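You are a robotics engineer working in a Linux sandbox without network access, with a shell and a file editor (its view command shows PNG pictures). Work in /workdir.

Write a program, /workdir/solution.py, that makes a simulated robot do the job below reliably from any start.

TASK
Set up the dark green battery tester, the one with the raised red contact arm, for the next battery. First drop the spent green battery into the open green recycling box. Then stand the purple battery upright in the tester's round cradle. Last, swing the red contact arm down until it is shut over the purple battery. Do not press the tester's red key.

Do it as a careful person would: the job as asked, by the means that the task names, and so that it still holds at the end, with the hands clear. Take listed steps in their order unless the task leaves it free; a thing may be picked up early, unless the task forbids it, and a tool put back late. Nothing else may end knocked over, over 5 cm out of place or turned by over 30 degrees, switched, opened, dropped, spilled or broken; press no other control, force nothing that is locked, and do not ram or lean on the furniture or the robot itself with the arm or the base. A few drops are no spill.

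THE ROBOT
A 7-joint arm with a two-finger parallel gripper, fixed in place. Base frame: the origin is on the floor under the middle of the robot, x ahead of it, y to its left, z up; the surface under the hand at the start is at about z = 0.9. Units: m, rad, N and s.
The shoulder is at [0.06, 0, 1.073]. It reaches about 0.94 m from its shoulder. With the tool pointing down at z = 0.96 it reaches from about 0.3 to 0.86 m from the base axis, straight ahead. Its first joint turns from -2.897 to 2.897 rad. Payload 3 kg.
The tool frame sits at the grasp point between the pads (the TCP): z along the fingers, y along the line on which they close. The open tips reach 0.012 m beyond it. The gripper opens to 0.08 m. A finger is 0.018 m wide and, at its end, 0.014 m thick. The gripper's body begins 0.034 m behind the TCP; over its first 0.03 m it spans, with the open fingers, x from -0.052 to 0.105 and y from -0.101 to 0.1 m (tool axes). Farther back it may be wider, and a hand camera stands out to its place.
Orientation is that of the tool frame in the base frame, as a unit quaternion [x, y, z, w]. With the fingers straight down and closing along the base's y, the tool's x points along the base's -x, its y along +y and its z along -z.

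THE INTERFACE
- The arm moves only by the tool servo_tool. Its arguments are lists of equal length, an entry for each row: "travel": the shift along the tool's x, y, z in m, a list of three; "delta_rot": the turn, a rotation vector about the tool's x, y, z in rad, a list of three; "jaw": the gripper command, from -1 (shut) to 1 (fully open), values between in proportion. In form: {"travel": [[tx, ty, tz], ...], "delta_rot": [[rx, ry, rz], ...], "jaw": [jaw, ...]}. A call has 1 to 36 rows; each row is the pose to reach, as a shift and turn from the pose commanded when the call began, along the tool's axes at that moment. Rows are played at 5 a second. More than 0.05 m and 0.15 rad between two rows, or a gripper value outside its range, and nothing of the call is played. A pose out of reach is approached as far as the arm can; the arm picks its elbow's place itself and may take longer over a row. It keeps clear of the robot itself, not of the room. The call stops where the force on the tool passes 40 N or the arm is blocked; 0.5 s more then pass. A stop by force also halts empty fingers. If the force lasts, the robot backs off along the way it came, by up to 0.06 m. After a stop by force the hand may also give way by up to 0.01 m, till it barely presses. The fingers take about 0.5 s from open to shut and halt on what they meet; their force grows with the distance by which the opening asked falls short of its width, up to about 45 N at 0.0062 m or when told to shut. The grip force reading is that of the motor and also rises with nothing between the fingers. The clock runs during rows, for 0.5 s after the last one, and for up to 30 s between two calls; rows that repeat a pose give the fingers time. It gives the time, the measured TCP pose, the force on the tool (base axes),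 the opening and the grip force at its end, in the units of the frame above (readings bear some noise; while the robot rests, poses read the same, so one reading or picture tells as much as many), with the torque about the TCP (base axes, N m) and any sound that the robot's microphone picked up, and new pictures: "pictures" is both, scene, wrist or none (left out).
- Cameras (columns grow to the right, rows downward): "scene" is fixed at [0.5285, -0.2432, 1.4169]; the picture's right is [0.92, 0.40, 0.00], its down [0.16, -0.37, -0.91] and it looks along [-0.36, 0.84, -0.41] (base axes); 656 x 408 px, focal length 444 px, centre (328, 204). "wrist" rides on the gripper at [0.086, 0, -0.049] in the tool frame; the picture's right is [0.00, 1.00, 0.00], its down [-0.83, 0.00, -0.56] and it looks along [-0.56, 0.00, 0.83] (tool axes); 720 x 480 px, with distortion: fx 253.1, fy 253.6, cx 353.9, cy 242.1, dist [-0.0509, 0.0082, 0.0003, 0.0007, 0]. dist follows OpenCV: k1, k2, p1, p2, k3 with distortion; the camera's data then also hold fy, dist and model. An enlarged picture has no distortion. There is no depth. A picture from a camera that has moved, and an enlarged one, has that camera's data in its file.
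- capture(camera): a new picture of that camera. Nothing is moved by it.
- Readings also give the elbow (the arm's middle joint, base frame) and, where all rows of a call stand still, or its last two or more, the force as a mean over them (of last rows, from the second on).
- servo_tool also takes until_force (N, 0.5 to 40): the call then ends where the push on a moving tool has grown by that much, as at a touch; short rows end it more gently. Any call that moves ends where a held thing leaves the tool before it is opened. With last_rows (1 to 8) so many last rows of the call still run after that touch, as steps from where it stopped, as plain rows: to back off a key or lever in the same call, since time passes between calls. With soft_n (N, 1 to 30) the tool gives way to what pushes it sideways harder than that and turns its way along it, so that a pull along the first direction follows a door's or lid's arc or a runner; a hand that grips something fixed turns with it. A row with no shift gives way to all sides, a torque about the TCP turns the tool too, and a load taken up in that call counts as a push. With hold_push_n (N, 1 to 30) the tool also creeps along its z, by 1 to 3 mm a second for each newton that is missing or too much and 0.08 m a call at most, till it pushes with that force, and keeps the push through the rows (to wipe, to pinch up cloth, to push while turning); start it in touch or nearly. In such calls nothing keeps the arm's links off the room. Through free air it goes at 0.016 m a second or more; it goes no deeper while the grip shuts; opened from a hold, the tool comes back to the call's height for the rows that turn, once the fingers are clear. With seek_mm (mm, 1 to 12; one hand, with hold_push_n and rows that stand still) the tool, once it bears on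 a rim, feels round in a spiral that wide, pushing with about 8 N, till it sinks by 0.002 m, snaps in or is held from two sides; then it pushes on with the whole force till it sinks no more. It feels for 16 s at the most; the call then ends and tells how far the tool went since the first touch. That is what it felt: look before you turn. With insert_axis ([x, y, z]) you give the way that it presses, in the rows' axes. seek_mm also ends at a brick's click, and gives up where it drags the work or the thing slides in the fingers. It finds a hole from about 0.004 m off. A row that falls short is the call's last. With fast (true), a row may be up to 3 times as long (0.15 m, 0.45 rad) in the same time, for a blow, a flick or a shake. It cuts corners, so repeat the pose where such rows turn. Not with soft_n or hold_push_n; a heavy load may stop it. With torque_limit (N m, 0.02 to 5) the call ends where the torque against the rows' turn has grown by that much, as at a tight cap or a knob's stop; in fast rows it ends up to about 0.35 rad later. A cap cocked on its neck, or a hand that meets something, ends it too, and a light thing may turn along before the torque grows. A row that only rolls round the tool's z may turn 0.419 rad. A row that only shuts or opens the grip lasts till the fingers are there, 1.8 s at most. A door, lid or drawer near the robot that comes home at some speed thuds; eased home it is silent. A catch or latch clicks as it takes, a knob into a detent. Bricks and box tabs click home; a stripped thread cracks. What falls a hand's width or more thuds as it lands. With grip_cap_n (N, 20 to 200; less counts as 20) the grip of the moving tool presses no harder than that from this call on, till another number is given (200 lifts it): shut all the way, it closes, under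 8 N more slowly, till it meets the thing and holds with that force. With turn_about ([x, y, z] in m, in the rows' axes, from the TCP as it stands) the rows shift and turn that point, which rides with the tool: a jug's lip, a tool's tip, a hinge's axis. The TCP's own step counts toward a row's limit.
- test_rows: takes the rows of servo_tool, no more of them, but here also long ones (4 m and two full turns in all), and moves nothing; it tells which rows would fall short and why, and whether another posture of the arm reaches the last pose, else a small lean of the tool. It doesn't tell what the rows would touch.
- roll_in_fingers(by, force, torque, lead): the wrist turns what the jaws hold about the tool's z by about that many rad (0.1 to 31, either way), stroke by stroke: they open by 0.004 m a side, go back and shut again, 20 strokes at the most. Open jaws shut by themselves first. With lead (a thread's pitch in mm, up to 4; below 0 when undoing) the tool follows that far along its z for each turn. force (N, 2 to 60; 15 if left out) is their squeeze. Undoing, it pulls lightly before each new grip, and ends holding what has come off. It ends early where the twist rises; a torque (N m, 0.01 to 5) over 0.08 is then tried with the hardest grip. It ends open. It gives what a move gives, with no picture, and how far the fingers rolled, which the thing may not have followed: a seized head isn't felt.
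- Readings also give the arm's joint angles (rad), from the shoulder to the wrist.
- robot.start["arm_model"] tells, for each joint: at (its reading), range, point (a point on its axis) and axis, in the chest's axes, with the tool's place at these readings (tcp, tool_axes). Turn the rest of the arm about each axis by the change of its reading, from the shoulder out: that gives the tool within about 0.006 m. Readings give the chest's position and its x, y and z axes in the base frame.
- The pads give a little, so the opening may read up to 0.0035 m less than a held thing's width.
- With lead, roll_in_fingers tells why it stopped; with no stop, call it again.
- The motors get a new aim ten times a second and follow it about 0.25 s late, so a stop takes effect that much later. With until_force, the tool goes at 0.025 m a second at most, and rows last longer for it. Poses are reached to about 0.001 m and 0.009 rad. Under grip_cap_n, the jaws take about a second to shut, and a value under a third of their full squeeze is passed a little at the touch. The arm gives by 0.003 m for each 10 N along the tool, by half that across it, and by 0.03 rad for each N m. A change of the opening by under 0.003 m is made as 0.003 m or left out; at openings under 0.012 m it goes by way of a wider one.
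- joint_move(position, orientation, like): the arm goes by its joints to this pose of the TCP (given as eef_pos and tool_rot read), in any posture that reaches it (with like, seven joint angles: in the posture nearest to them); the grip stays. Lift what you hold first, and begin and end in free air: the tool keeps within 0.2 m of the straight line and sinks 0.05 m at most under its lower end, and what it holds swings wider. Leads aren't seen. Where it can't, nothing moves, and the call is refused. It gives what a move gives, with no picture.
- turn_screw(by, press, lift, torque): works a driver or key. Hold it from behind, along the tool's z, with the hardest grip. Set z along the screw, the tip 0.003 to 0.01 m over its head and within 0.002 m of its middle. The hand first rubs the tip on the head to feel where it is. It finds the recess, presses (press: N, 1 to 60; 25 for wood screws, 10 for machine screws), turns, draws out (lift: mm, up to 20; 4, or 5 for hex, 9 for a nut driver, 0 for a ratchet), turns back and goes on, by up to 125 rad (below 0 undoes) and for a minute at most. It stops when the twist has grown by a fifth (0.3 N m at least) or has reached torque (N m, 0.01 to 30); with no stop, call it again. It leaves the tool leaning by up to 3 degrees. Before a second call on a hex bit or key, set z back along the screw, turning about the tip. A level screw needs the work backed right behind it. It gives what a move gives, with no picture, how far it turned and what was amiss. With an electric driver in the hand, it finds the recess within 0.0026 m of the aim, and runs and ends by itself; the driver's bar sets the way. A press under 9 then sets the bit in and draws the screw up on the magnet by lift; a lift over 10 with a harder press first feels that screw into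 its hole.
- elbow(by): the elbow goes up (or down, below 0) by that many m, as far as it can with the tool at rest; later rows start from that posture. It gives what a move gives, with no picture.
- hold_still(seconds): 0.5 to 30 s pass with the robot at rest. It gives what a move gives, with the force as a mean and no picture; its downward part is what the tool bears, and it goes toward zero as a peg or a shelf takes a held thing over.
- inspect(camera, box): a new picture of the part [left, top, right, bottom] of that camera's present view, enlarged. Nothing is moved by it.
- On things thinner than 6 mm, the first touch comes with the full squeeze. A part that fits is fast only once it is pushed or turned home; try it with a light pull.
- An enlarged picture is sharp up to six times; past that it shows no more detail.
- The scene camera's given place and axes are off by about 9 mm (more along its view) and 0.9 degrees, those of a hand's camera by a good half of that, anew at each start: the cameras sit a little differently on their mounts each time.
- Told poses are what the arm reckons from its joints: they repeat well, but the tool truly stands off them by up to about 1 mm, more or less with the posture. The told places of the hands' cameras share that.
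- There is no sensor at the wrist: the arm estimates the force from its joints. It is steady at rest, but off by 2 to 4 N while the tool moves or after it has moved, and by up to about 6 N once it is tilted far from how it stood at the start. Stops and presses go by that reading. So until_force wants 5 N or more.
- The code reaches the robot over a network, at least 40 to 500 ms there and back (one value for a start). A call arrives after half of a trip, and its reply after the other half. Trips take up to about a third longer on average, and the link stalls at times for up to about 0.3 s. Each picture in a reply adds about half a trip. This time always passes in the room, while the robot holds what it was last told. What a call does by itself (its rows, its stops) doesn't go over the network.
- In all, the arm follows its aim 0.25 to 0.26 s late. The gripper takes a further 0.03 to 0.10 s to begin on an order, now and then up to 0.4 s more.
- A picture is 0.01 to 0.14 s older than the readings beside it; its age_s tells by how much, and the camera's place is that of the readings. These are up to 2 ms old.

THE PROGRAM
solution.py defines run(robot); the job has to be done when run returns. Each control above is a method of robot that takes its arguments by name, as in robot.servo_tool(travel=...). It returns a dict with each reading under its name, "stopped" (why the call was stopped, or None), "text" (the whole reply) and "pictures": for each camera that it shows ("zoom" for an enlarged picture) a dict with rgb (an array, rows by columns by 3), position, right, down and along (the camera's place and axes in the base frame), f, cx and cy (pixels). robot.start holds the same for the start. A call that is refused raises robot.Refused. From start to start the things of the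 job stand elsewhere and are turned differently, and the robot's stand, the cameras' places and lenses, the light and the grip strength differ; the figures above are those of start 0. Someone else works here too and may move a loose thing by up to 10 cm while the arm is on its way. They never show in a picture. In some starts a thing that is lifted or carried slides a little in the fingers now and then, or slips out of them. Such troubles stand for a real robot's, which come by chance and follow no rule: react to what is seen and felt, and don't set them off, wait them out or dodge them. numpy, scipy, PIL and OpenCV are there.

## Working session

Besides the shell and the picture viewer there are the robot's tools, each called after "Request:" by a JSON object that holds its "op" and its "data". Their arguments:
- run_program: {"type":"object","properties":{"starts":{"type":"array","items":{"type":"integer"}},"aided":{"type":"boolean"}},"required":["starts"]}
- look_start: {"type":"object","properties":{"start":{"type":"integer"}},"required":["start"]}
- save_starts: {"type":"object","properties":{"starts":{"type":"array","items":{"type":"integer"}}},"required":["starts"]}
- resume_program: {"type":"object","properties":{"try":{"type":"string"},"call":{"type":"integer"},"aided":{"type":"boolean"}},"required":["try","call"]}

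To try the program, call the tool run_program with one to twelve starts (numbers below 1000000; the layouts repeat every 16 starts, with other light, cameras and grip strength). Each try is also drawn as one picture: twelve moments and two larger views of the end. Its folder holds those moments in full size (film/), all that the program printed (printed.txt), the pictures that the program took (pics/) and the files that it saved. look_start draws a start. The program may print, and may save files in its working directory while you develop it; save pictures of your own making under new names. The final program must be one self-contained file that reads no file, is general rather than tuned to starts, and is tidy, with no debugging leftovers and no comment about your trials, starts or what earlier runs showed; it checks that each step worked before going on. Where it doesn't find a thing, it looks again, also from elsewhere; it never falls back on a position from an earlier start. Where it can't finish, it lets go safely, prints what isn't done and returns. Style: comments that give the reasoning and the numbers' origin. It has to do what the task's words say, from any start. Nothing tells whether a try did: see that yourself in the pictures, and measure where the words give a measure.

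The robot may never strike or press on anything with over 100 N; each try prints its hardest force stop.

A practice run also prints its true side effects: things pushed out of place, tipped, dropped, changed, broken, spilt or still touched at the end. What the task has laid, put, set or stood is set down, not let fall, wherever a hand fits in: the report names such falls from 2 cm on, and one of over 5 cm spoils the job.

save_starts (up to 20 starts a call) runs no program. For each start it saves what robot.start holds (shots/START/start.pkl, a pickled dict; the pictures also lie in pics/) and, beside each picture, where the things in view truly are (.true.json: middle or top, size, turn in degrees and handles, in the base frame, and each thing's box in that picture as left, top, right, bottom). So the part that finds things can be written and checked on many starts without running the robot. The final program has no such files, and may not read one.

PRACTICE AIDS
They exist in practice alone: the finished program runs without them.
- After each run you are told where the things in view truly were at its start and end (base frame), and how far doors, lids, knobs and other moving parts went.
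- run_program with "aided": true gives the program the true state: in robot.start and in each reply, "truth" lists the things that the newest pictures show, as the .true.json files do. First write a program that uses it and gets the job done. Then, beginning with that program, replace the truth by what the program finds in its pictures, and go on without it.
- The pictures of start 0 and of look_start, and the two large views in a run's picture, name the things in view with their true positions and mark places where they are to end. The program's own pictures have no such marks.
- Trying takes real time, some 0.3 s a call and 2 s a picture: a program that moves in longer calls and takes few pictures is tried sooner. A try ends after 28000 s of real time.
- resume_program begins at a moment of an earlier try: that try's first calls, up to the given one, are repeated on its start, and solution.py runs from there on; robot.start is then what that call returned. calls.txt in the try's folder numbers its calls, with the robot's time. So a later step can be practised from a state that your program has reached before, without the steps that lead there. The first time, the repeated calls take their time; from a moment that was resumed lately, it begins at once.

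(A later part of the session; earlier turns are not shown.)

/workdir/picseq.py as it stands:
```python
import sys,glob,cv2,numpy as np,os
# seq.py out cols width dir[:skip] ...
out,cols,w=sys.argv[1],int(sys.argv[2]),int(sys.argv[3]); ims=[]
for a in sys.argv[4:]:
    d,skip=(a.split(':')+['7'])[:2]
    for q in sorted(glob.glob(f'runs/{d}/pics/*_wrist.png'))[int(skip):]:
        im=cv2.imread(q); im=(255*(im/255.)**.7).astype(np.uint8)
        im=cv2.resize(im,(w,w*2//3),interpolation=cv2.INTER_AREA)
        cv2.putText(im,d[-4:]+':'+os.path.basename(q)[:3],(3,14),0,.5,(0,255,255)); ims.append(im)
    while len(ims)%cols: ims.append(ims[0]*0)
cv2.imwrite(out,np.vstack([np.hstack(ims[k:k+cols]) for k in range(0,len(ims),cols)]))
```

Request:
{"op": "resume_program", "data": {"try": "075_start8006", "call": 97}}

```text
start 8006: the program ran to its end; ended at 126 s after 0 calls; force stops 0; side effects: cell is still touched; picture: runs/077_start8006/film.png
truly, at the start (base frame, m): battery middle [0.267, 0.536, 0.965], turned -135.0 degrees; battery recycling box middle [0.44, 0.57, 0.965], turned -129.0 degrees; battery middle [0.311, 0.303, 0.93], turned -145.0 degrees; battery cradle top [0.267, 0.536, 0.935], turned -45.0 degrees; battery tester contact arm middle [0.307, 0.576, 1.052], turned to 105.0 degrees (shut 0.0, open 105.0); soap press lever middle [0.042, 0.65, 1.217], turned to -0.0 degrees (shut 0.0, open 55.0); soap press ram middle [0.069, 0.677, 1.051], slid to 0.0 (shut 0.0, open 0.037); soap press punch middle [0.069, 0.677, 1.001], slid to -0.0 (shut 0.0, open 0.01); soap bar middle [-0.012, 0.476, 0.913], turned -45.0 degrees; battery test key middle [0.304, 0.46, 0.942], slid to -0.0 (shut 0.0, open 0.003); soap bar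 middle [-0.09, 0.554, 0.913], turned -45.0 degrees; light bulb middle [0.38, 0.282, 0.956], turned -135.0 degrees; duster middle [0.206, 0.867, 1.309], its own corners [[0.125, 0.938, 1.238], [0.271, 0.789, 1.242], [0.284, 0.801, 1.24], [0.139, 0.95, 1.242]], 13% lying open
truly, at the end (base frame, m): battery recycling box middle [0.44, 0.568, 0.965], turned -130.0 degrees; battery middle [0.183, 0.338, 0.936], turned -45.0 degrees; battery cradle top [0.267, 0.536, 0.935], turned -45.0 degrees; battery tester contact arm middle [0.307, 0.576, 1.052], turned to 105.0 degrees (shut 0.0, open 105.0); battery test key middle [0.304, 0.46, 0.942], slid to -0.0 (shut 0.0, open 0.003); light bulb middle [0.38, 0.282, 0.956], turned -135.0 degrees; soap bar middle [-0.012, 0.476, 0.913], turned -45.0 degrees; light bulb middle [0.437, 0.225, 0.956], turned -135.0 degrees; soap bar middle [-0.09, 0.554, 0.913], turned -45.0 degrees; light bulb middle [0.494, 0.168, 0.956], turned -135.0 degrees; soap press punch middle [0.069, 0.677, 1.001], slid to -0.0 (shut 0.0, open 0.01); bulb test key middle [0.55, 0.274, 0.957], slid to -0.0 (shut 0.0, open 0.003); soap press ram middle [0.069, 0.677, 1.051], slid to 0.0 (shut 0.0, open 0.037); soap press lever middle [0.042, 0.65, 1.217], turned to -0.0 degrees (shut 0.0, open 55.0)
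truly, parts that move: battery tester contact arm turns from 0 (shut) to 105 (open) degrees: 105 at the start, 105 to 105 on the way, 105 at the end; soap press lever turns from 0 (shut) to 55 (open) degrees: -0 at the start, -0 to -0 on the way, -0 at the end; soap press ram slides from 0 (shut) to 37 (open) mm: 0 at the start, 0 to 0 on the way, 0 at the end; soap press punch slides from 0 (shut) to 10 (open) mm: -0 at the start, -0 to -0 on the way, -0 at the end; battery test key slides from 0 (shut) to 3 (open) mm: -0 at the start, -0 to -0 on the way, -0 at the end; bulb test key slides from 0 (shut) to 3 (open) mm: -0 at the start, -0 to -0 on the way, -0 at the end
{'clock': 126.1, 'stopped': None, 'eef_pos': [0.1824, 0.3377, 0.9392], 'wrist_force': [-1.0, 1.8, -1.4], 'width': 0.0316}
```

Request:
{"op": "resume_program", "data": {"try": "075_start8006", "call": 67}}

```text
start 8006: the program ran to its end; ended at 81 s after 0 calls; force stops 0; side effects: cell is still touched; picture: runs/078_start8006/film.png
truly, at the start (base frame, m): battery middle [0.267, 0.536, 0.965], turned -135.0 degrees; battery recycling box middle [0.44, 0.57, 0.965], turned -129.0 degrees; battery middle [0.311, 0.303, 0.93], turned -145.0 degrees; battery cradle top [0.267, 0.536, 0.935], turned -45.0 degrees; battery tester contact arm middle [0.307, 0.576, 1.052], turned to 105.0 degrees (shut 0.0, open 105.0); soap press lever middle [0.042, 0.65, 1.217], turned to -0.0 degrees (shut 0.0, open 55.0); soap press ram middle [0.069, 0.677, 1.051], slid to 0.0 (shut 0.0, open 0.037); soap press punch middle [0.069, 0.677, 1.001], slid to -0.0 (shut 0.0, open 0.01); soap bar middle [-0.012, 0.476, 0.913], turned -45.0 degrees; battery test key middle [0.304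, 0.46, 0.942], slid to -0.0 (shut 0.0, open 0.003); soap bar middle [-0.09, 0.554, 0.913], turned -45.0 degrees; light bulb middle [0.38, 0.282, 0.956], turned -135.0 degrees; duster middle [0.206, 0.867, 1.309], its own corners [[0.125, 0.938, 1.238], [0.271, 0.789, 1.242], [0.284, 0.801, 1.24], [0.139, 0.95, 1.242]], 13% lying open
truly, at the end (base frame, m): battery recycling box middle [0.44, 0.568, 0.965], turned -130.0 degrees; battery middle [0.16, 0.399, 0.917], turned 112.0 degrees; battery cradle top [0.267, 0.536, 0.935], turned -45.0 degrees; battery tester contact arm middle [0.307, 0.576, 1.052], turned to 105.0 degrees (shut 0.0, open 105.0); battery test key middle [0.304, 0.46, 0.942], slid to -0.0 (shut 0.0, open 0.003); light bulb middle [0.38, 0.282, 0.956], turned -135.0 degrees; soap press punch middle [0.069, 0.677, 1.001], slid to -0.0 (shut 0.0, open 0.01); soap press ram middle [0.069, 0.677, 1.051], slid to 0.0 (shut 0.0, open 0.037); light bulb middle [0.437, 0.225, 0.956], turned -135.0 degrees; soap press lever middle [0.042, 0.65, 1.217], turned to -0.0 degrees (shut 0.0, open 55.0); light bulb middle [0.494, 0.168, 0.956], turned -135.0 degrees; bulb test key middle [0.55, 0.274, 0.957], slid to -0.0 (shut 0.0, open 0.003)
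truly, parts that move: battery tester contact arm turns from 0 (shut) to 105 (open) degrees: 105 at the start, 105 to 105 on the way, 105 at the end; soap press lever turns from 0 (shut) to 55 (open) degrees: -0 at the start, -0 to -0 on the way, -0 at the end; soap press ram slides from 0 (shut) to 37 (open) mm: 0 at the start, 0 to 0 on the way, 0 at the end; soap press punch slides from 0 (shut) to 10 (open) mm: -0 at the start, -0 to -0 on the way, -0 at the end; battery test key slides from 0 (shut) to 3 (open) mm: -0 at the start, -0 to -0 on the way, -0 at the end; bulb test key slides from 0 (shut) to 3 (open) mm: -0 at the start, -0 to -0 on the way, -0 at the end
{'clock': 80.8, 'stopped': None, 'eef_pos': [0.1449, 0.3937, 0.9454], 'wrist_force': [-0.2, 1.0, -2.4], 'width': 0.0321}
```

Request:
{"op": "resume_program", "data": {"try": "075_start8006", "call": 98}}

```text
start 8006: the program ran to its end; ended at 128 s after 0 calls; force stops 0; side effects: cell is still touched; picture: runs/079_start8006/film.png
truly, at the start (base frame, m): battery middle [0.267, 0.536, 0.965], turned -135.0 degrees; battery recycling box middle [0.44, 0.57, 0.965], turned -129.0 degrees; battery middle [0.311, 0.303, 0.93], turned -145.0 degrees; battery cradle top [0.267, 0.536, 0.935], turned -45.0 degrees; battery tester contact arm middle [0.307, 0.576, 1.052], turned to 105.0 degrees (shut 0.0, open 105.0); soap press lever middle [0.042, 0.65, 1.217], turned to -0.0 degrees (shut 0.0, open 55.0); soap press ram middle [0.069, 0.677, 1.051], slid to 0.0 (shut 0.0, open 0.037); soap press punch middle [0.069, 0.677, 1.001], slid to -0.0 (shut 0.0, open 0.01); soap bar middle [-0.012, 0.476, 0.913], turned -45.0 degrees; battery test key middle [0.304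, 0.46, 0.942], slid to -0.0 (shut 0.0, open 0.003); soap bar middle [-0.09, 0.554, 0.913], turned -45.0 degrees; light bulb middle [0.38, 0.282, 0.956], turned -135.0 degrees; duster middle [0.206, 0.867, 1.309], its own corners [[0.125, 0.938, 1.238], [0.271, 0.789, 1.242], [0.284, 0.801, 1.24], [0.139, 0.95, 1.242]], 13% lying open
truly, at the end (base frame, m): battery recycling box middle [0.44, 0.568, 0.965], turned -130.0 degrees; battery middle [0.183, 0.339, 0.916], turned -45.0 degrees; battery cradle top [0.267, 0.536, 0.935], turned -45.0 degrees; battery tester contact arm middle [0.307, 0.576, 1.052], turned to 105.0 degrees (shut 0.0, open 105.0); battery test key middle [0.304, 0.46, 0.942], slid to -0.0 (shut 0.0, open 0.003); light bulb middle [0.38, 0.282, 0.956], turned -135.0 degrees; soap bar middle [-0.012, 0.476, 0.913], turned -45.0 degrees; light bulb middle [0.437, 0.225, 0.956], turned -135.0 degrees; soap bar middle [-0.09, 0.554, 0.913], turned -45.0 degrees; light bulb middle [0.494, 0.168, 0.956], turned -135.0 degrees; soap press punch middle [0.069, 0.677, 1.001], slid to -0.0 (shut 0.0, open 0.01); bulb test key middle [0.55, 0.274, 0.957], slid to -0.0 (shut 0.0, open 0.003); soap press ram middle [0.069, 0.677, 1.051], slid to 0.0 (shut 0.0, open 0.037)
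truly, parts that move: battery tester contact arm turns from 0 (shut) to 105 (open) degrees: 105 at the start, 105 to 105 on the way, 105 at the end; soap press lever turns from 0 (shut) to 55 (open) degrees: -0 at the start, -0 to -0 on the way, -0 at the end; soap press ram slides from 0 (shut) to 37 (open) mm: 0 at the start, 0 to 0 on the way, 0 at the end; soap press punch slides from 0 (shut) to 10 (open) mm: -0 at the start, -0 to -0 on the way, -0 at the end; battery test key slides from 0 (shut) to 3 (open) mm: -0 at the start, -0 to -0 on the way, -0 at the end; bulb test key slides from 0 (shut) to 3 (open) mm: -0 at the start, -0 to -0 on the way, -0 at the end
{'clock': 128.2, 'stopped': "stopped in row 7: the force on the tool changed by as much as was asked; the commanded pose now lies on the row's line, as far along as the tool got", 'eef_pos': [0.1825, 0.3381, 0.9193], 'wrist_force': [-0.6, 0.5, 0.2], 'width': 0.0316}
```

Request:
{"op": "resume_program", "data": {"try": "075_start8006", "call": 118}}

```text
start 8006: the program ran to its end; ended at 160 s after 0 calls; force stops 0; side effects: cell is still touched; picture: runs/080_start8006/film.png
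truly, at the start (base frame, m): battery middle [0.267, 0.536, 0.965], turned -135.0 degrees; battery recycling box middle [0.44, 0.57, 0.965], turned -129.0 degrees; battery middle [0.311, 0.303, 0.93], turned -145.0 degrees; battery cradle top [0.267, 0.536, 0.935], turned -45.0 degrees; battery tester contact arm middle [0.307, 0.576, 1.052], turned to 105.0 degrees (shut 0.0, open 105.0); soap press lever middle [0.042, 0.65, 1.217], turned to -0.0 degrees (shut 0.0, open 55.0); soap press ram middle [0.069, 0.677, 1.051], slid to 0.0 (shut 0.0, open 0.037); soap press punch middle [0.069, 0.677, 1.001], slid to -0.0 (shut 0.0, open 0.01); soap bar middle [-0.012, 0.476, 0.913], turned -45.0 degrees; battery test key middle [0.304, 0.46, 0.942], slid to -0.0 (shut 0.0, open 0.003); soap bar middle [-0.09, 0.554, 0.913], turned -45.0 degrees; light bulb middle [0.38, 0.282, 0.956], turned -135.0 degrees; duster middle [0.206, 0.867, 1.309], its own corners [[0.125, 0.938, 1.238], [0.271, 0.789, 1.242], [0.284, 0.801, 1.24], [0.139, 0.95, 1.242]], 13% lying open
truly, at the end (base frame, m): battery recycling box middle [0.44, 0.568, 0.965], turned -130.0 degrees; battery middle [0.214, 0.311, 0.945], turned -60.0 degrees; battery cradle top [0.267, 0.536, 0.935], turned -45.0 degrees; battery tester contact arm middle [0.307, 0.576, 1.052], turned to 105.0 degrees (shut 0.0, open 105.0); battery test key middle [0.304, 0.46, 0.942], slid to -0.0 (shut 0.0, open 0.003); light bulb middle [0.38, 0.282, 0.956], turned -135.0 degrees; light bulb middle [0.437, 0.225, 0.956], turned -135.0 degrees; light bulb middle [0.494, 0.168, 0.956], turned -135.0 degrees; bulb test key middle [0.55, 0.274, 0.957], slid to -0.0 (shut 0.0, open 0.003); soap press punch middle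 [0.069, 0.677, 1.001], slid to -0.0 (shut 0.0, open 0.01); soap press ram middle [0.069, 0.677, 1.051], slid to 0.0 (shut 0.0, open 0.037); paint tin middle [0.508, -0.015, 0.956], turned -45.0 degrees; soap press lever middle [0.042, 0.65, 1.217], turned to -0.0 degrees (shut 0.0, open 55.0)
truly, parts that move: battery tester contact arm turns from 0 (shut) to 105 (open) degrees: 105 at the start, 105 to 105 on the way, 105 at the end; soap press lever turns from 0 (shut) to 55 (open) degrees: -0 at the start, -0 to -0 on the way, -0 at the end; soap press ram slides from 0 (shut) to 37 (open) mm: 0 at the start, 0 to 0 on the way, 0 at the end; soap press punch slides from 0 (shut) to 10 (open) mm: -0 at the start, -0 to -0 on the way, -0 at the end; battery test key slides from 0 (shut) to 3 (open) mm: -0 at the start, -0 to -0 on the way, -0 at the end; bulb test key slides from 0 (shut) to 3 (open) mm: -0 at the start, -0 to -0 on the way, -0 at the end
{'clock': 159.9, 'stopped': None, 'eef_pos': [0.2101, 0.317, 0.9658], 'wrist_force': [-0.3, 1.4, -1.6], 'width': 0.0316}
```

```bash
cd /workdir && cp solution_v075.py solution.py && for d in runs/075_start*; do python3 - "$d" <<'EOF'
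import sys
L=[l.split() for l in open(sys.argv[1]+'/calls.txt')]
t=[float(l[1]) for l in L]
print(sys.argv[1][-4:], len(L), [(L[k][3][:4], round(t[k]-t[k-1],1)) for k in range(len(L)-22,len(L)-3)])
EOF
done; cat src/40_hand.py
```

```text
8000 96 [('serv', 1.8), ('capt', 0.2), ('serv', 11.8), ('capt', 0.2), ('serv', 1.2), ('serv', 1.5), ('capt', 0.2), ('serv', 1.3), ('test', 1.4), ('serv', 1.9), ('serv', 1.9), ('serv', 1.5), ('serv', 0.9), ('serv', 4.7), ('serv', 1.6), ('serv', 2.0), ('serv', 0.9), ('test', 1.0), ('serv', 1.2)]
8001 78 [('serv', 2.0), ('capt', 0.4), ('serv', 3.4), ('capt', 0.4), ('serv', 1.4), ('serv', 1.7), ('capt', 0.5), ('serv', 1.8), ('test', 1.2), ('serv', 1.8), ('serv', 2.0), ('serv', 2.0), ('serv', 1.0), ('serv', 5.0), ('serv', 1.8), ('serv', 2.2), ('serv', 1.0), ('test', 1.3), ('serv', 1.3)]
8002 81 [('serv', 2.9), ('capt', 0.1), ('serv', 1.1), ('serv', 1.3), ('capt', 0.1), ('serv', 1.2), ('elbo', 0.9), ('test', 1.0), ('serv', 2.2), ('serv', 1.8), ('serv', 1.3), ('serv', 0.8), ('serv', 4.6), ('serv', 1.6), ('serv', 1.4), ('serv', 0.8), ('elbo', 0.9), ('test', 0.9), ('serv', 1.1)]
8003 83 [('serv', 2.4), ('capt', 0.1), ('serv', 18.0), ('capt', 0.1), ('serv', 1.4), ('serv', 1.5), ('capt', 0.1), ('serv', 1.1), ('test', 1.0), ('serv', 2.4), ('serv', 1.7), ('serv', 1.8), ('serv', 0.8), ('serv', 4.5), ('serv', 1.6), ('serv', 1.8), ('serv', 0.9), ('test', 0.8), ('serv', 1.1)]
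8004 92 [('capt', 0.1), ('serv', 1.1), ('serv', 1.4), ('capt', 0.2), ('serv', 1.0), ('elbo', 0.9), ('test', 1.0), ('serv', 2.3), ('serv', 1.9), ('serv', 1.6), ('serv', 0.8), ('serv', 4.6), ('serv', 1.7), ('serv', 1.4), ('serv', 0.8), ('elbo', 0.9), ('test', 0.9), ('serv', 1.2), ('capt', 0.1)]
8005 109 [('serv', 1.6), ('capt', 0.1), ('serv', 2.8), ('capt', 0.1), ('serv', 1.1), ('serv', 1.5), ('capt', 0.1), ('serv', 1.4), ('test', 0.8), ('serv', 1.5), ('serv', 1.9), ('serv', 1.8), ('serv', 0.9), ('serv', 4.6), ('serv', 1.6), ('serv', 1.5), ('serv', 0.8), ('test', 0.9), ('serv', 1.0)]
8006 163 [('serv', 1.6), ('capt', 0.1), ('serv', 3.1), ('capt', 0.1), ('serv', 1.1), ('serv', 1.5), ('capt', 0.1), ('serv', 1.3), ('test', 1.0), ('serv', 2.3), ('serv', 1.8), ('serv', 1.7), ('serv', 0.8), ('serv', 4.7), ('serv', 1.7), ('serv', 1.4), ('serv', 0.9), ('test', 1.0), ('serv', 1.0)]
8007 84 [('serv', 1.4), ('capt', 0.1), ('serv', 3.0), ('capt', 0.0), ('serv', 1.0), ('serv', 1.4), ('capt', 0.0), ('serv', 0.9), ('test', 1.0), ('serv', 2.2), ('serv', 1.8), ('serv', 1.7), ('serv', 0.8), ('serv', 4.5), ('serv', 1.6), ('serv', 1.8), ('serv', 0.8), ('test', 0.8), ('serv', 1.1)]
8008 83 [('serv', 1.7), ('capt', 0.2), ('serv', 2.8), ('capt', 0.2), ('serv', 1.2), ('serv', 1.5), ('capt', 0.2), ('serv', 1.4), ('test', 1.1), ('serv', 2.3), ('serv', 1.9), ('serv', 1.9), ('serv', 0.9), ('serv', 4.7), ('serv', 1.7), ('serv', 1.5), ('serv', 0.9), ('test', 1.1), ('serv', 1.1)]
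8009 93 [('capt', 0.4), ('serv', 3.4), ('capt', 0.4), ('serv', 1.5), ('serv', 1.7), ('capt', 0.4), ('serv', 1.7), ('elbo', 1.2), ('test', 1.3), ('serv', 2.5), ('serv', 2.1), ('serv', 2.0), ('serv', 1.0), ('serv', 4.9), ('serv', 1.9), ('serv', 1.9), ('serv', 1.1), ('test', 1.2), ('serv', 1.3)]
8010 87 [('serv', 1.8), ('capt', 0.4), ('serv', 3.2), ('capt', 0.3), ('serv', 1.5), ('serv', 1.6), ('capt', 0.3), ('serv', 1.6), ('test', 1.1), ('serv', 2.4), ('serv', 2.1), ('serv', 2.4), ('serv', 1.0), ('serv', 4.9), ('serv', 1.8), ('serv', 2.1), ('serv', 1.0), ('test', 1.1), ('serv', 1.2)]
8011 124 [('serv', 2.0), ('capt', 0.4), ('serv', 4.4), ('capt', 0.3), ('serv', 1.5), ('serv', 1.7), ('capt', 0.3), ('serv', 1.4), ('test', 1.1), ('serv', 2.5), ('serv', 2.0), ('serv', 2.2), ('serv', 1.1), ('serv', 4.8), ('serv', 1.9), ('serv', 2.1), ('serv', 1.1), ('test', 1.1), ('serv', 1.3)]


# ---------------------------------------------------------------- moving the hand

# From the robot's data sheet.
FULLY_OPEN = 0.08
SHOULDER = np.array([0.06, 0.0, 1.073])       # base frame
LENS = np.array([0.086, 0.0, -0.049])         # the hand camera, tool frame
LENS_AXIS = np.array([-0.56, 0.0, 0.83])
MIDDLE_ROLL = -0.785                          # the middle of the last joint's range
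MOST_ROWS = 36
# A row may shift by 0.05 m and turn by 0.15 rad; these leave room for the reading's noise.
STEP, TURN = 0.035, 0.11
# The mast on the robot's stand (x and y in the base frame), triangulated from pictures of it.
MAST = np.array([-0.163, 0.178])
# Joint angles that lead from behind the mast to before it, worked out on the arm model:
# sideways off it, upright, turned past its head, and folded down.
ROUND_THE_MAST = [[0.45, -0.7, 1.4, 1.3, 0.75, 1.9, 2.0], [2.0, -0.5, 0.7, 0.9, 0.0, 1.5, 1.6],
                  [0.9, -0.45, 0.0, 0.8, 0.0, 1.5, 0.9], [0.8, -0.7, 0.0, 2.1, 0.0, 1.65, 0.8]]


def tool_axes(poses):
    """The tool's axes (as columns) at poses (u, v, z, heading, lean).

    The fingers point down and lean towards the heading; the camera trails behind them.
    """
    heading, lean = poses[..., 3], poses[..., 4, None]
    forward = np.stack([np.cos(heading), np.sin(heading), 0 * heading], -1)
    left, along = np.cross(UP, forward), forward * np.sin(lean) - UP * np.cos(lean)
    return np.stack([np.cross(left, along), left, along], -1)


def backed(pose, distance):
    """The pose drawn back along the fingers."""
    return np.r_[pose[:3] - distance * tool_axes(pose)[:, 2], pose[3:]]


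def raised(pose, rise):
    return pose + np.r_[0, 0, rise, 0, 0]


def path(poses, step, turn):
    """Poses at most step (m) and turn (rad) apart, from the first one (left out) through the others."""
    rows = []
    for a, b in zip(poses, poses[1:]):
        count = max(np.linalg.norm(b[:3] - a[:3]) / step, np.linalg.norm(b[3:] - a[3:]) / turn, 1)
        rows.extend(np.linspace(a, b, int(np.ceil(count - 1e-6)) + 1)[1:])
    return np.array(rows)


class Hand:
    """The tool and its camera, in the bench frame (the base frame until the tester is found)."""

    def __init__(self, robot):
        self.robot, self.state = robot, robot.start
        self.frame, self.mount = np.zeros(3), np.zeros(6)
        self.aim, self.opening = self.reading(), FULLY_OPEN

    def reading(self):
        return np.array(self.state["eef_pos"]), Rotation.from_quat(self.state["tool_rot"])

    def to_bench(self, point):
        return spin(-self.frame[2]) @ (point - np.r_[self.frame[:2], 0])

    @property
    def shoulder(self):
        return self.to_bench(SHOULDER)

    def unwound(self, pose, roll=MIDDLE_ROLL):
        """The same pose, its heading taken by whole turns nearest to a reading of the last joint.

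        That joint reads the direction from the shoulder to the hand less the heading. Straight
        moves between such headings never run across its stop.
        """
        away = pose[:3] - self.shoulder
        middle = np.arctan2(away[1], away[0]) - roll
        return np.r_[pose[:3], middle + wrapped(pose[3] - middle), pose[4]]

    @property
    def pose(self):
        place, turn = self.reading()
        axes = spin(-self.frame[2]) @ turn.as_matrix()
        heading, lean = np.arctan2(-axes[0, 1], axes[1, 1]), np.arctan2(-axes[2, 0], -axes[2, 2])
        return self.unwound(np.r_[self.to_bench(place), heading, lean], self.state["joint angles"][6])

    def grips(self, width, widest=None):
        """Whether something of this width, or range of widths, is squeezed; it reads up to 3.5 mm less."""
        return width - 0.005 < self.state["width"] < (widest or width) + 0.003 and self.state["grip_force"] > 8

    def rows(self, poses):
        """The poses as servo_tool wants them: relative to the pose last commanded."""
        place, turn = self.aim
        places = poses[:, :3] @ spin(self.frame[2]).T + np.r_[self.frame[:2], 0]
        turns = Rotation.from_matrix(spin(self.frame[2]) @ tool_axes(poses))
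        vectors = (turn.inv() * turns).as_rotvec()
        # Past half a turn a rotation vector flips over; the rows must go on smoothly instead.
        for k in range(1, len(vectors)):
            if np.linalg.norm(vectors[k] - vectors[k - 1]) > np.pi:
                vectors[k] -= 2 * np.pi * unit(vectors[k])
        return dict(travel=turn.inv().apply(places - place).tolist(), delta_rot=vectors.tolist(),
                    jaw=[2 * self.opening / FULLY_OPEN - 1] * len(poses))

    def reaches(self, *poses):
        """Whether the arm can go straight through the poses; nothing moves."""
        try:
            return "would fall short" not in self.robot.test_rows(
                **self.rows(path([self.pose, *poses], 0.15, 0.5)))["text"]
        except self.robot.Refused:
            return False

    def play(self, rows, **options):
        """One servo_tool call; returns whether it ran to its end."""
        self.state = self.robot.servo_tool(**rows, **options)
        place, turn = self.aim
        place, turn = place + turn.apply(rows["travel"][-1]), turn * Rotation.from_rotvec(rows["delta_rot"][-1])
        at, turned = self.reading()
        arrived = not self.state["stopped"] and np.linalg.norm(at - place) < 0.01
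        # A stop moves the commanded pose to about where the tool is. Otherwise it is known, and
        # only pulled a little towards the reading so that no error can build up.
        pull = 0.3 if arrived else 1.0
        self.aim = (place + pull * (at - place),
                    turn * Rotation.from_rotvec(pull * (turn.inv() * turned).as_rotvec()))
        return arrived

    def move(self, *poses, step=STEP, **options):
        """Go straight through the poses; returns whether the tool arrived."""
        rows = path([self.pose, *poses], step, TURN)
        return all(self.play(self.rows(rows[k:k + MOST_ROWS]), **options) for k in range(0, len(rows), MOST_ROWS))

    def set_jaws(self, opening, **options):
        self.opening = opening
        self.play(dict(travel=[[0, 0, 0]], delta_rot=[[0, 0, 0]], jaw=[2 * opening / FULLY_OPEN - 1]), **options)

    def feel_for_hole(self):
        """Press the load lightly down and lead it round, by up to 4 mm, until it sinks."""
        pose = self.pose
        self.play(self.rows(pose[None]), hold_push_n=8, seek_mm=4, insert_axis=(-UP @ tool_axes(pose)).tolist())

    @property
    def swivelled(self):
        """Whether the third joint has swung the elbow to the side, where it is apt to meet things."""
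        return abs(self.state["joint angles"][2]) > 0.8

    def raise_elbow(self):
        """As high as it will go; the tool stays where it is."""
        self.state = self.robot.elbow(by=0.3)

    @property
    def hooked(self):
        """Whether the forearm is caught on the mast, which fits into the hollow behind the wrist."""
        forearm = np.linspace(self.state["elbow"], self.state["eef_pos"])
        return np.linalg.norm(forearm[:, :2] - MAST, axis=1).min() < 0.06

    def take_posture(self, angles):
        """Go to these joint angles; returns whether nothing stopped the arm."""
        model = self.robot.start["arm_model"]
        place, turn = np.array(model["tcp"]), Rotation.from_matrix(np.transpose(model["tool_axes"]))
        for point, axis, change in reversed([*zip(model["point"], model["axis"], np.subtract(angles, model["at"]))]):
            swing = Rotation.from_rotvec(change * np.array(axis))
            place, turn = point + swing.apply(place - point), swing * turn
        self.state = self.robot.joint_move(position=(place + self.state["chest position"]).tolist(),
                                           orientation=turn.as_quat().tolist(), like=angles)
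        self.aim = self.reading()
        return not self.state["stopped"]

    def square_shoulder(self):
        """Let the first joint take over the third's turn. With the upper arm upright the two share
        an axis, so the tool hardly moves; straight moves can't get across this posture."""
        first, second, third, *others = self.state["joint angles"]
        if abs(second) < 0.25:
            self.state = self.robot.joint_move(position=self.state["eef_pos"], orientation=self.state["tool_rot"],
                                               like=[first + third, 0, 0, *others])
            self.aim = self.reading()

    def picture(self, camera="wrist"):
        return Picture(self.robot.capture(camera=camera)["pictures"][camera])

    def look(self):
        return View(self.picture(), self.frame, self.mount)
```

```bash
cd /workdir && cat > solution.py <<'EOF'
def run(robot):
    print({k: robot.start.get(k) for k in ("clock", "stopped", "eef_pos", "tool_rot", "wrist_force", "width", "grip_force")})
EOF
```

```text
(no output)
```

Request:
{"op": "resume_program", "data": {"try": "075_start8006", "call": 77}}

```text
start 8006: the program ran to its end; ended at 91 s after 0 calls; force stops 0; side effects: cell is still touched; picture: runs/081_start8006/film.png
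truly, at the start (base frame, m): battery middle [0.267, 0.536, 0.965], turned -135.0 degrees; battery recycling box middle [0.44, 0.57, 0.965], turned -129.0 degrees; battery middle [0.311, 0.303, 0.93], turned -145.0 degrees; battery cradle top [0.267, 0.536, 0.935], turned -45.0 degrees; battery tester contact arm middle [0.307, 0.576, 1.052], turned to 105.0 degrees (shut 0.0, open 105.0); soap press lever middle [0.042, 0.65, 1.217], turned to -0.0 degrees (shut 0.0, open 55.0); soap press ram middle [0.069, 0.677, 1.051], slid to 0.0 (shut 0.0, open 0.037); soap press punch middle [0.069, 0.677, 1.001], slid to -0.0 (shut 0.0, open 0.01); soap bar middle [-0.012, 0.476, 0.913], turned -45.0 degrees; battery test key middle [0.304, 0.46, 0.942], slid to -0.0 (shut 0.0, open 0.003); soap bar middle [-0.09, 0.554, 0.913], turned -45.0 degrees; light bulb middle [0.38, 0.282, 0.956], turned -135.0 degrees; duster middle [0.206, 0.867, 1.309], its own corners [[0.125, 0.938, 1.238], [0.271, 0.789, 1.242], [0.284, 0.801, 1.24], [0.139, 0.95, 1.242]], 13% lying open
truly, at the end (base frame, m): battery recycling box middle [0.44, 0.568, 0.965], turned -130.0 degrees; battery middle [0.162, 0.397, 0.916], turned 114.0 degrees; battery cradle top [0.267, 0.536, 0.935], turned -45.0 degrees; battery tester contact arm middle [0.307, 0.576, 1.052], turned to 105.0 degrees (shut 0.0, open 105.0); battery test key middle [0.304, 0.46, 0.942], slid to -0.0 (shut 0.0, open 0.003); light bulb middle [0.38, 0.282, 0.956], turned -135.0 degrees; soap press punch middle [0.069, 0.677, 1.001], slid to -0.0 (shut 0.0, open 0.01); soap press ram middle [0.069, 0.677, 1.051], slid to 0.0 (shut 0.0, open 0.037); light bulb middle [0.437, 0.225, 0.956], turned -135.0 degrees; soap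 press lever middle [0.042, 0.65, 1.217], turned to -0.0 degrees (shut 0.0, open 55.0); light bulb middle [0.494, 0.168, 0.956], turned -135.0 degrees; bulb test key middle [0.55, 0.274, 0.957], slid to -0.0 (shut 0.0, open 0.003)
truly, parts that move: battery tester contact arm turns from 0 (shut) to 105 (open) degrees: 105 at the start, 105 to 105 on the way, 105 at the end; soap press lever turns from 0 (shut) to 55 (open) degrees: -0 at the start, -0 to -0 on the way, -0 at the end; soap press ram slides from 0 (shut) to 37 (open) mm: 0 at the start, 0 to 0 on the way, 0 at the end; soap press punch slides from 0 (shut) to 10 (open) mm: -0 at the start, -0 to -0 on the way, -0 at the end; battery test key slides from 0 (shut) to 3 (open) mm: -0 at the start, -0 to -0 on the way, -0 at the end; bulb test key slides from 0 (shut) to 3 (open) mm: -0 at the start, -0 to -0 on the way, -0 at the end
{'clock': 91.3, 'stopped': None, 'eef_pos': [0.1443, 0.39, 0.92], 'tool_rot': [-0.2, 0.97, 0.026, 0.138], 'wrist_force': [0.0, 1.3, 0.5], 'width': 0.0321, 'grip_force': 32.9}
```

Request:
{"op": "resume_program", "data": {"try": "075_start8006", "call": 92}}

```text
start 8006: the program ran to its end; ended at 115 s after 0 calls; force stops 0; side effects: cell is still touched; picture: runs/082_start8006/film.png
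truly, at the start (base frame, m): battery middle [0.267, 0.536, 0.965], turned -135.0 degrees; battery recycling box middle [0.44, 0.57, 0.965], turned -129.0 degrees; battery middle [0.311, 0.303, 0.93], turned -145.0 degrees; battery cradle top [0.267, 0.536, 0.935], turned -45.0 degrees; battery tester contact arm middle [0.307, 0.576, 1.052], turned to 105.0 degrees (shut 0.0, open 105.0); soap press lever middle [0.042, 0.65, 1.217], turned to -0.0 degrees (shut 0.0, open 55.0); soap press ram middle [0.069, 0.677, 1.051], slid to 0.0 (shut 0.0, open 0.037); soap press punch middle [0.069, 0.677, 1.001], slid to -0.0 (shut 0.0, open 0.01); soap bar middle [-0.012, 0.476, 0.913], turned -45.0 degrees; battery test key middle [0.304, 0.46, 0.942], slid to -0.0 (shut 0.0, open 0.003); soap bar middle [-0.09, 0.554, 0.913], turned -45.0 degrees; light bulb middle [0.38, 0.282, 0.956], turned -135.0 degrees; duster middle [0.206, 0.867, 1.309], its own corners [[0.125, 0.938, 1.238], [0.271, 0.789, 1.242], [0.284, 0.801, 1.24], [0.139, 0.95, 1.242]], 13% lying open
truly, at the end (base frame, m): battery recycling box middle [0.44, 0.568, 0.965], turned -130.0 degrees; battery middle [0.17, 0.347, 0.916], turned 138.0 degrees; battery cradle top [0.267, 0.536, 0.935], turned -45.0 degrees; battery tester contact arm middle [0.307, 0.576, 1.052], turned to 105.0 degrees (shut 0.0, open 105.0); battery test key middle [0.304, 0.46, 0.942], slid to -0.0 (shut 0.0, open 0.003); soap bar middle [-0.012, 0.476, 0.913], turned -45.0 degrees; light bulb middle [0.38, 0.282, 0.956], turned -135.0 degrees; light bulb middle [0.437, 0.225, 0.956], turned -135.0 degrees; soap bar middle [-0.09, 0.554, 0.913], turned -45.0 degrees; soap press punch middle [0.069, 0.677, 1.001],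 slid to -0.0 (shut 0.0, open 0.01); soap press ram middle [0.069, 0.677, 1.051], slid to 0.0 (shut 0.0, open 0.037); light bulb middle [0.494, 0.168, 0.956], turned -135.0 degrees; bulb test key middle [0.55, 0.274, 0.957], slid to -0.0 (shut 0.0, open 0.003); soap press lever middle [0.042, 0.65, 1.217], turned to -0.0 degrees (shut 0.0, open 55.0)
truly, parts that move: battery tester contact arm turns from 0 (shut) to 105 (open) degrees: 105 at the start, 105 to 105 on the way, 105 at the end; soap press lever turns from 0 (shut) to 55 (open) degrees: -0 at the start, -0 to -0 on the way, -0 at the end; soap press ram slides from 0 (shut) to 37 (open) mm: 0 at the start, 0 to 0 on the way, 0 at the end; soap press punch slides from 0 (shut) to 10 (open) mm: -0 at the start, -0 to -0 on the way, -0 at the end; battery test key slides from 0 (shut) to 3 (open) mm: -0 at the start, -0 to -0 on the way, -0 at the end; bulb test key slides from 0 (shut) to 3 (open) mm: -0 at the start, -0 to -0 on the way, -0 at the end
{'clock': 114.6, 'stopped': None, 'eef_pos': [0.1699, 0.3473, 0.9195], 'tool_rot': [0.911, 0.411, 0.0, 0.001], 'wrist_force': [-0.6, 0.7, 0.2], 'width': 0.0316, 'grip_force': 32.9}
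```

```bash
cd /workdir && cp solution_v075.py solution.py && cmp solution.py solution_v075.py && echo restored
```

```text
restored
```

```bash
cd /workdir && cat > solution.py <<'EOF'
def run(robot):
    print({k: robot.start.get(k) for k in ("clock", "stopped", "eef_pos", "tool_rot", "wrist_force", "width", "grip_force", "elbow", "joint angles")})
EOF
```

```text
(no output)
```

Request:
{"op": "resume_program", "data": {"try": "075_start8006", "call": 117}}

```text
start 8006: the program ran to its end; ended at 153 s after 0 calls; force stops 0; side effects: none; picture: runs/083_start8006/film.png
truly, at the start (base frame, m): battery middle [0.267, 0.536, 0.965], turned -135.0 degrees; battery recycling box middle [0.44, 0.57, 0.965], turned -129.0 degrees; battery middle [0.311, 0.303, 0.93], turned -145.0 degrees; battery cradle top [0.267, 0.536, 0.935], turned -45.0 degrees; battery tester contact arm middle [0.307, 0.576, 1.052], turned to 105.0 degrees (shut 0.0, open 105.0); soap press lever middle [0.042, 0.65, 1.217], turned to -0.0 degrees (shut 0.0, open 55.0); soap press ram middle [0.069, 0.677, 1.051], slid to 0.0 (shut 0.0, open 0.037); soap press punch middle [0.069, 0.677, 1.001], slid to -0.0 (shut 0.0, open 0.01); soap bar middle [-0.012, 0.476, 0.913], turned -45.0 degrees; battery test key middle [0.304, 0.46, 0.942], slid to -0.0 (shut 0.0, open 0.003); soap bar middle [-0.09, 0.554, 0.913], turned -45.0 degrees; light bulb middle [0.38, 0.282, 0.956], turned -135.0 degrees; duster middle [0.206, 0.867, 1.309], its own corners [[0.125, 0.938, 1.238], [0.271, 0.789, 1.242], [0.284, 0.801, 1.24], [0.139, 0.95, 1.242]], 13% lying open
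truly, at the end (base frame, m): battery recycling box middle [0.44, 0.568, 0.965], turned -130.0 degrees; battery middle [0.203, 0.356, 0.917], turned -45.0 degrees; battery cradle top [0.267, 0.536, 0.935], turned -45.0 degrees; battery tester contact arm middle [0.307, 0.576, 1.052], turned to 105.0 degrees (shut 0.0, open 105.0); battery test key middle [0.304, 0.46, 0.942], slid to -0.0 (shut 0.0, open 0.003); light bulb middle [0.38, 0.282, 0.956], turned -135.0 degrees; soap bar middle [-0.012, 0.476, 0.913], turned -45.0 degrees; light bulb middle [0.437, 0.225, 0.956], turned -135.0 degrees; soap press punch middle [0.069, 0.677, 1.001], slid to -0.0 (shut 0.0, open 0.01); light bulb middle [0.494, 0.168, 0.956], turned -135.0 degrees; bulb test key middle [0.55, 0.274, 0.957], slid to -0.0 (shut 0.0, open 0.003); soap bar middle [-0.09, 0.554, 0.913], turned -45.0 degrees; soap press lever middle [0.042, 0.65, 1.217], turned to -0.0 degrees (shut 0.0, open 55.0)
truly, parts that move: battery tester contact arm turns from 0 (shut) to 105 (open) degrees: 105 at the start, 105 to 105 on the way, 105 at the end; soap press lever turns from 0 (shut) to 55 (open) degrees: -0 at the start, -0 to -0 on the way, -0 at the end; soap press ram slides from 0 (shut) to 37 (open) mm: 0 at the start, 0 to 0 on the way, 0 at the end; soap press punch slides from 0 (shut) to 10 (open) mm: -0 at the start, -0 to -0 on the way, -0 at the end; battery test key slides from 0 (shut) to 3 (open) mm: -0 at the start, -0 to -0 on the way, -0 at the end; bulb test key slides from 0 (shut) to 3 (open) mm: -0 at the start, -0 to -0 on the way, -0 at the end
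{'clock': 152.9, 'stopped': 'stopped in row 4: the held thing left the tool; the commanded pose is now the measured one', 'eef_pos': [0.2003, 0.355, 0.9983], 'tool_rot': [0.922, 0.342, -0.171, 0.063], 'wrist_force': [-0.1, 0.4, -1.6], 'width': 0.0, 'grip_force': 24.8, 'elbow': [0.11, -0.0049, 1.396], 'joint angles': [1.759, -0.255, -0.616, 2.463, 0.019, 1.218, -2.679]}
```

```bash
cd /workdir && cp solution_v075.py solution.py && cmp solution.py solution_v075.py && echo restored; ls runs/075_start8006/film
```

```text
restored
00_0s.png
01_18s.png
02_33s.png
03_54s.png
04_72s.png
05_90s.png
06_102s.png
07_126s.png
08_149s.png
09_176s.png
10_198s.png
11_222s.png
```

View /workdir/runs/075_start8006/film.png

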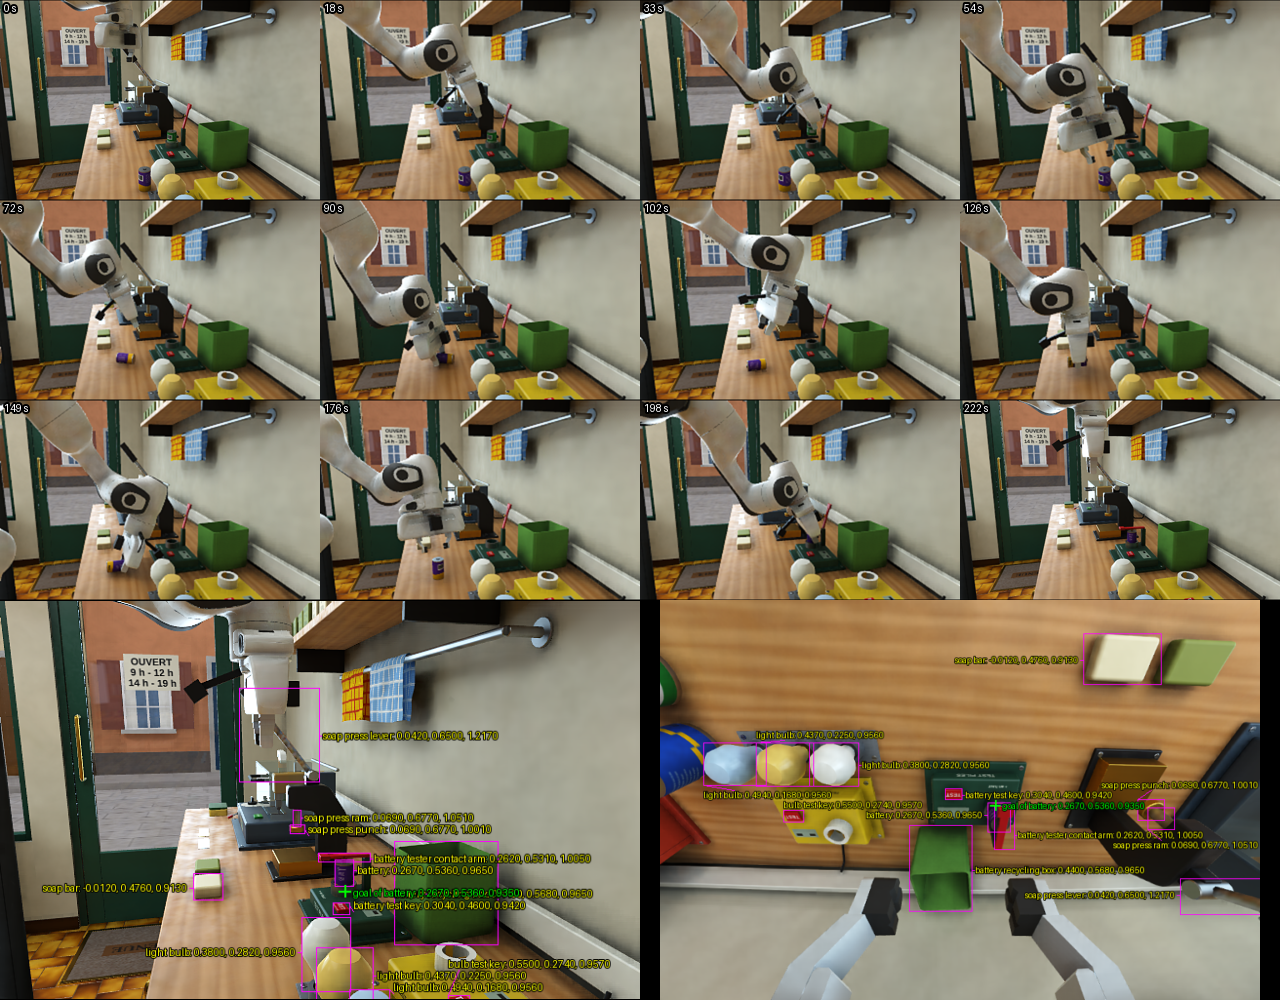

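```bash
cd /workdir && cmp solution.py solution_v075.py && python3 picseq.py v/b.png 8 225 075_start8011:8 075_start8005:8 075_start8000:8 075_start8009:8 075_start8004:8 075_start8010:8
```

```text
(no output)
```

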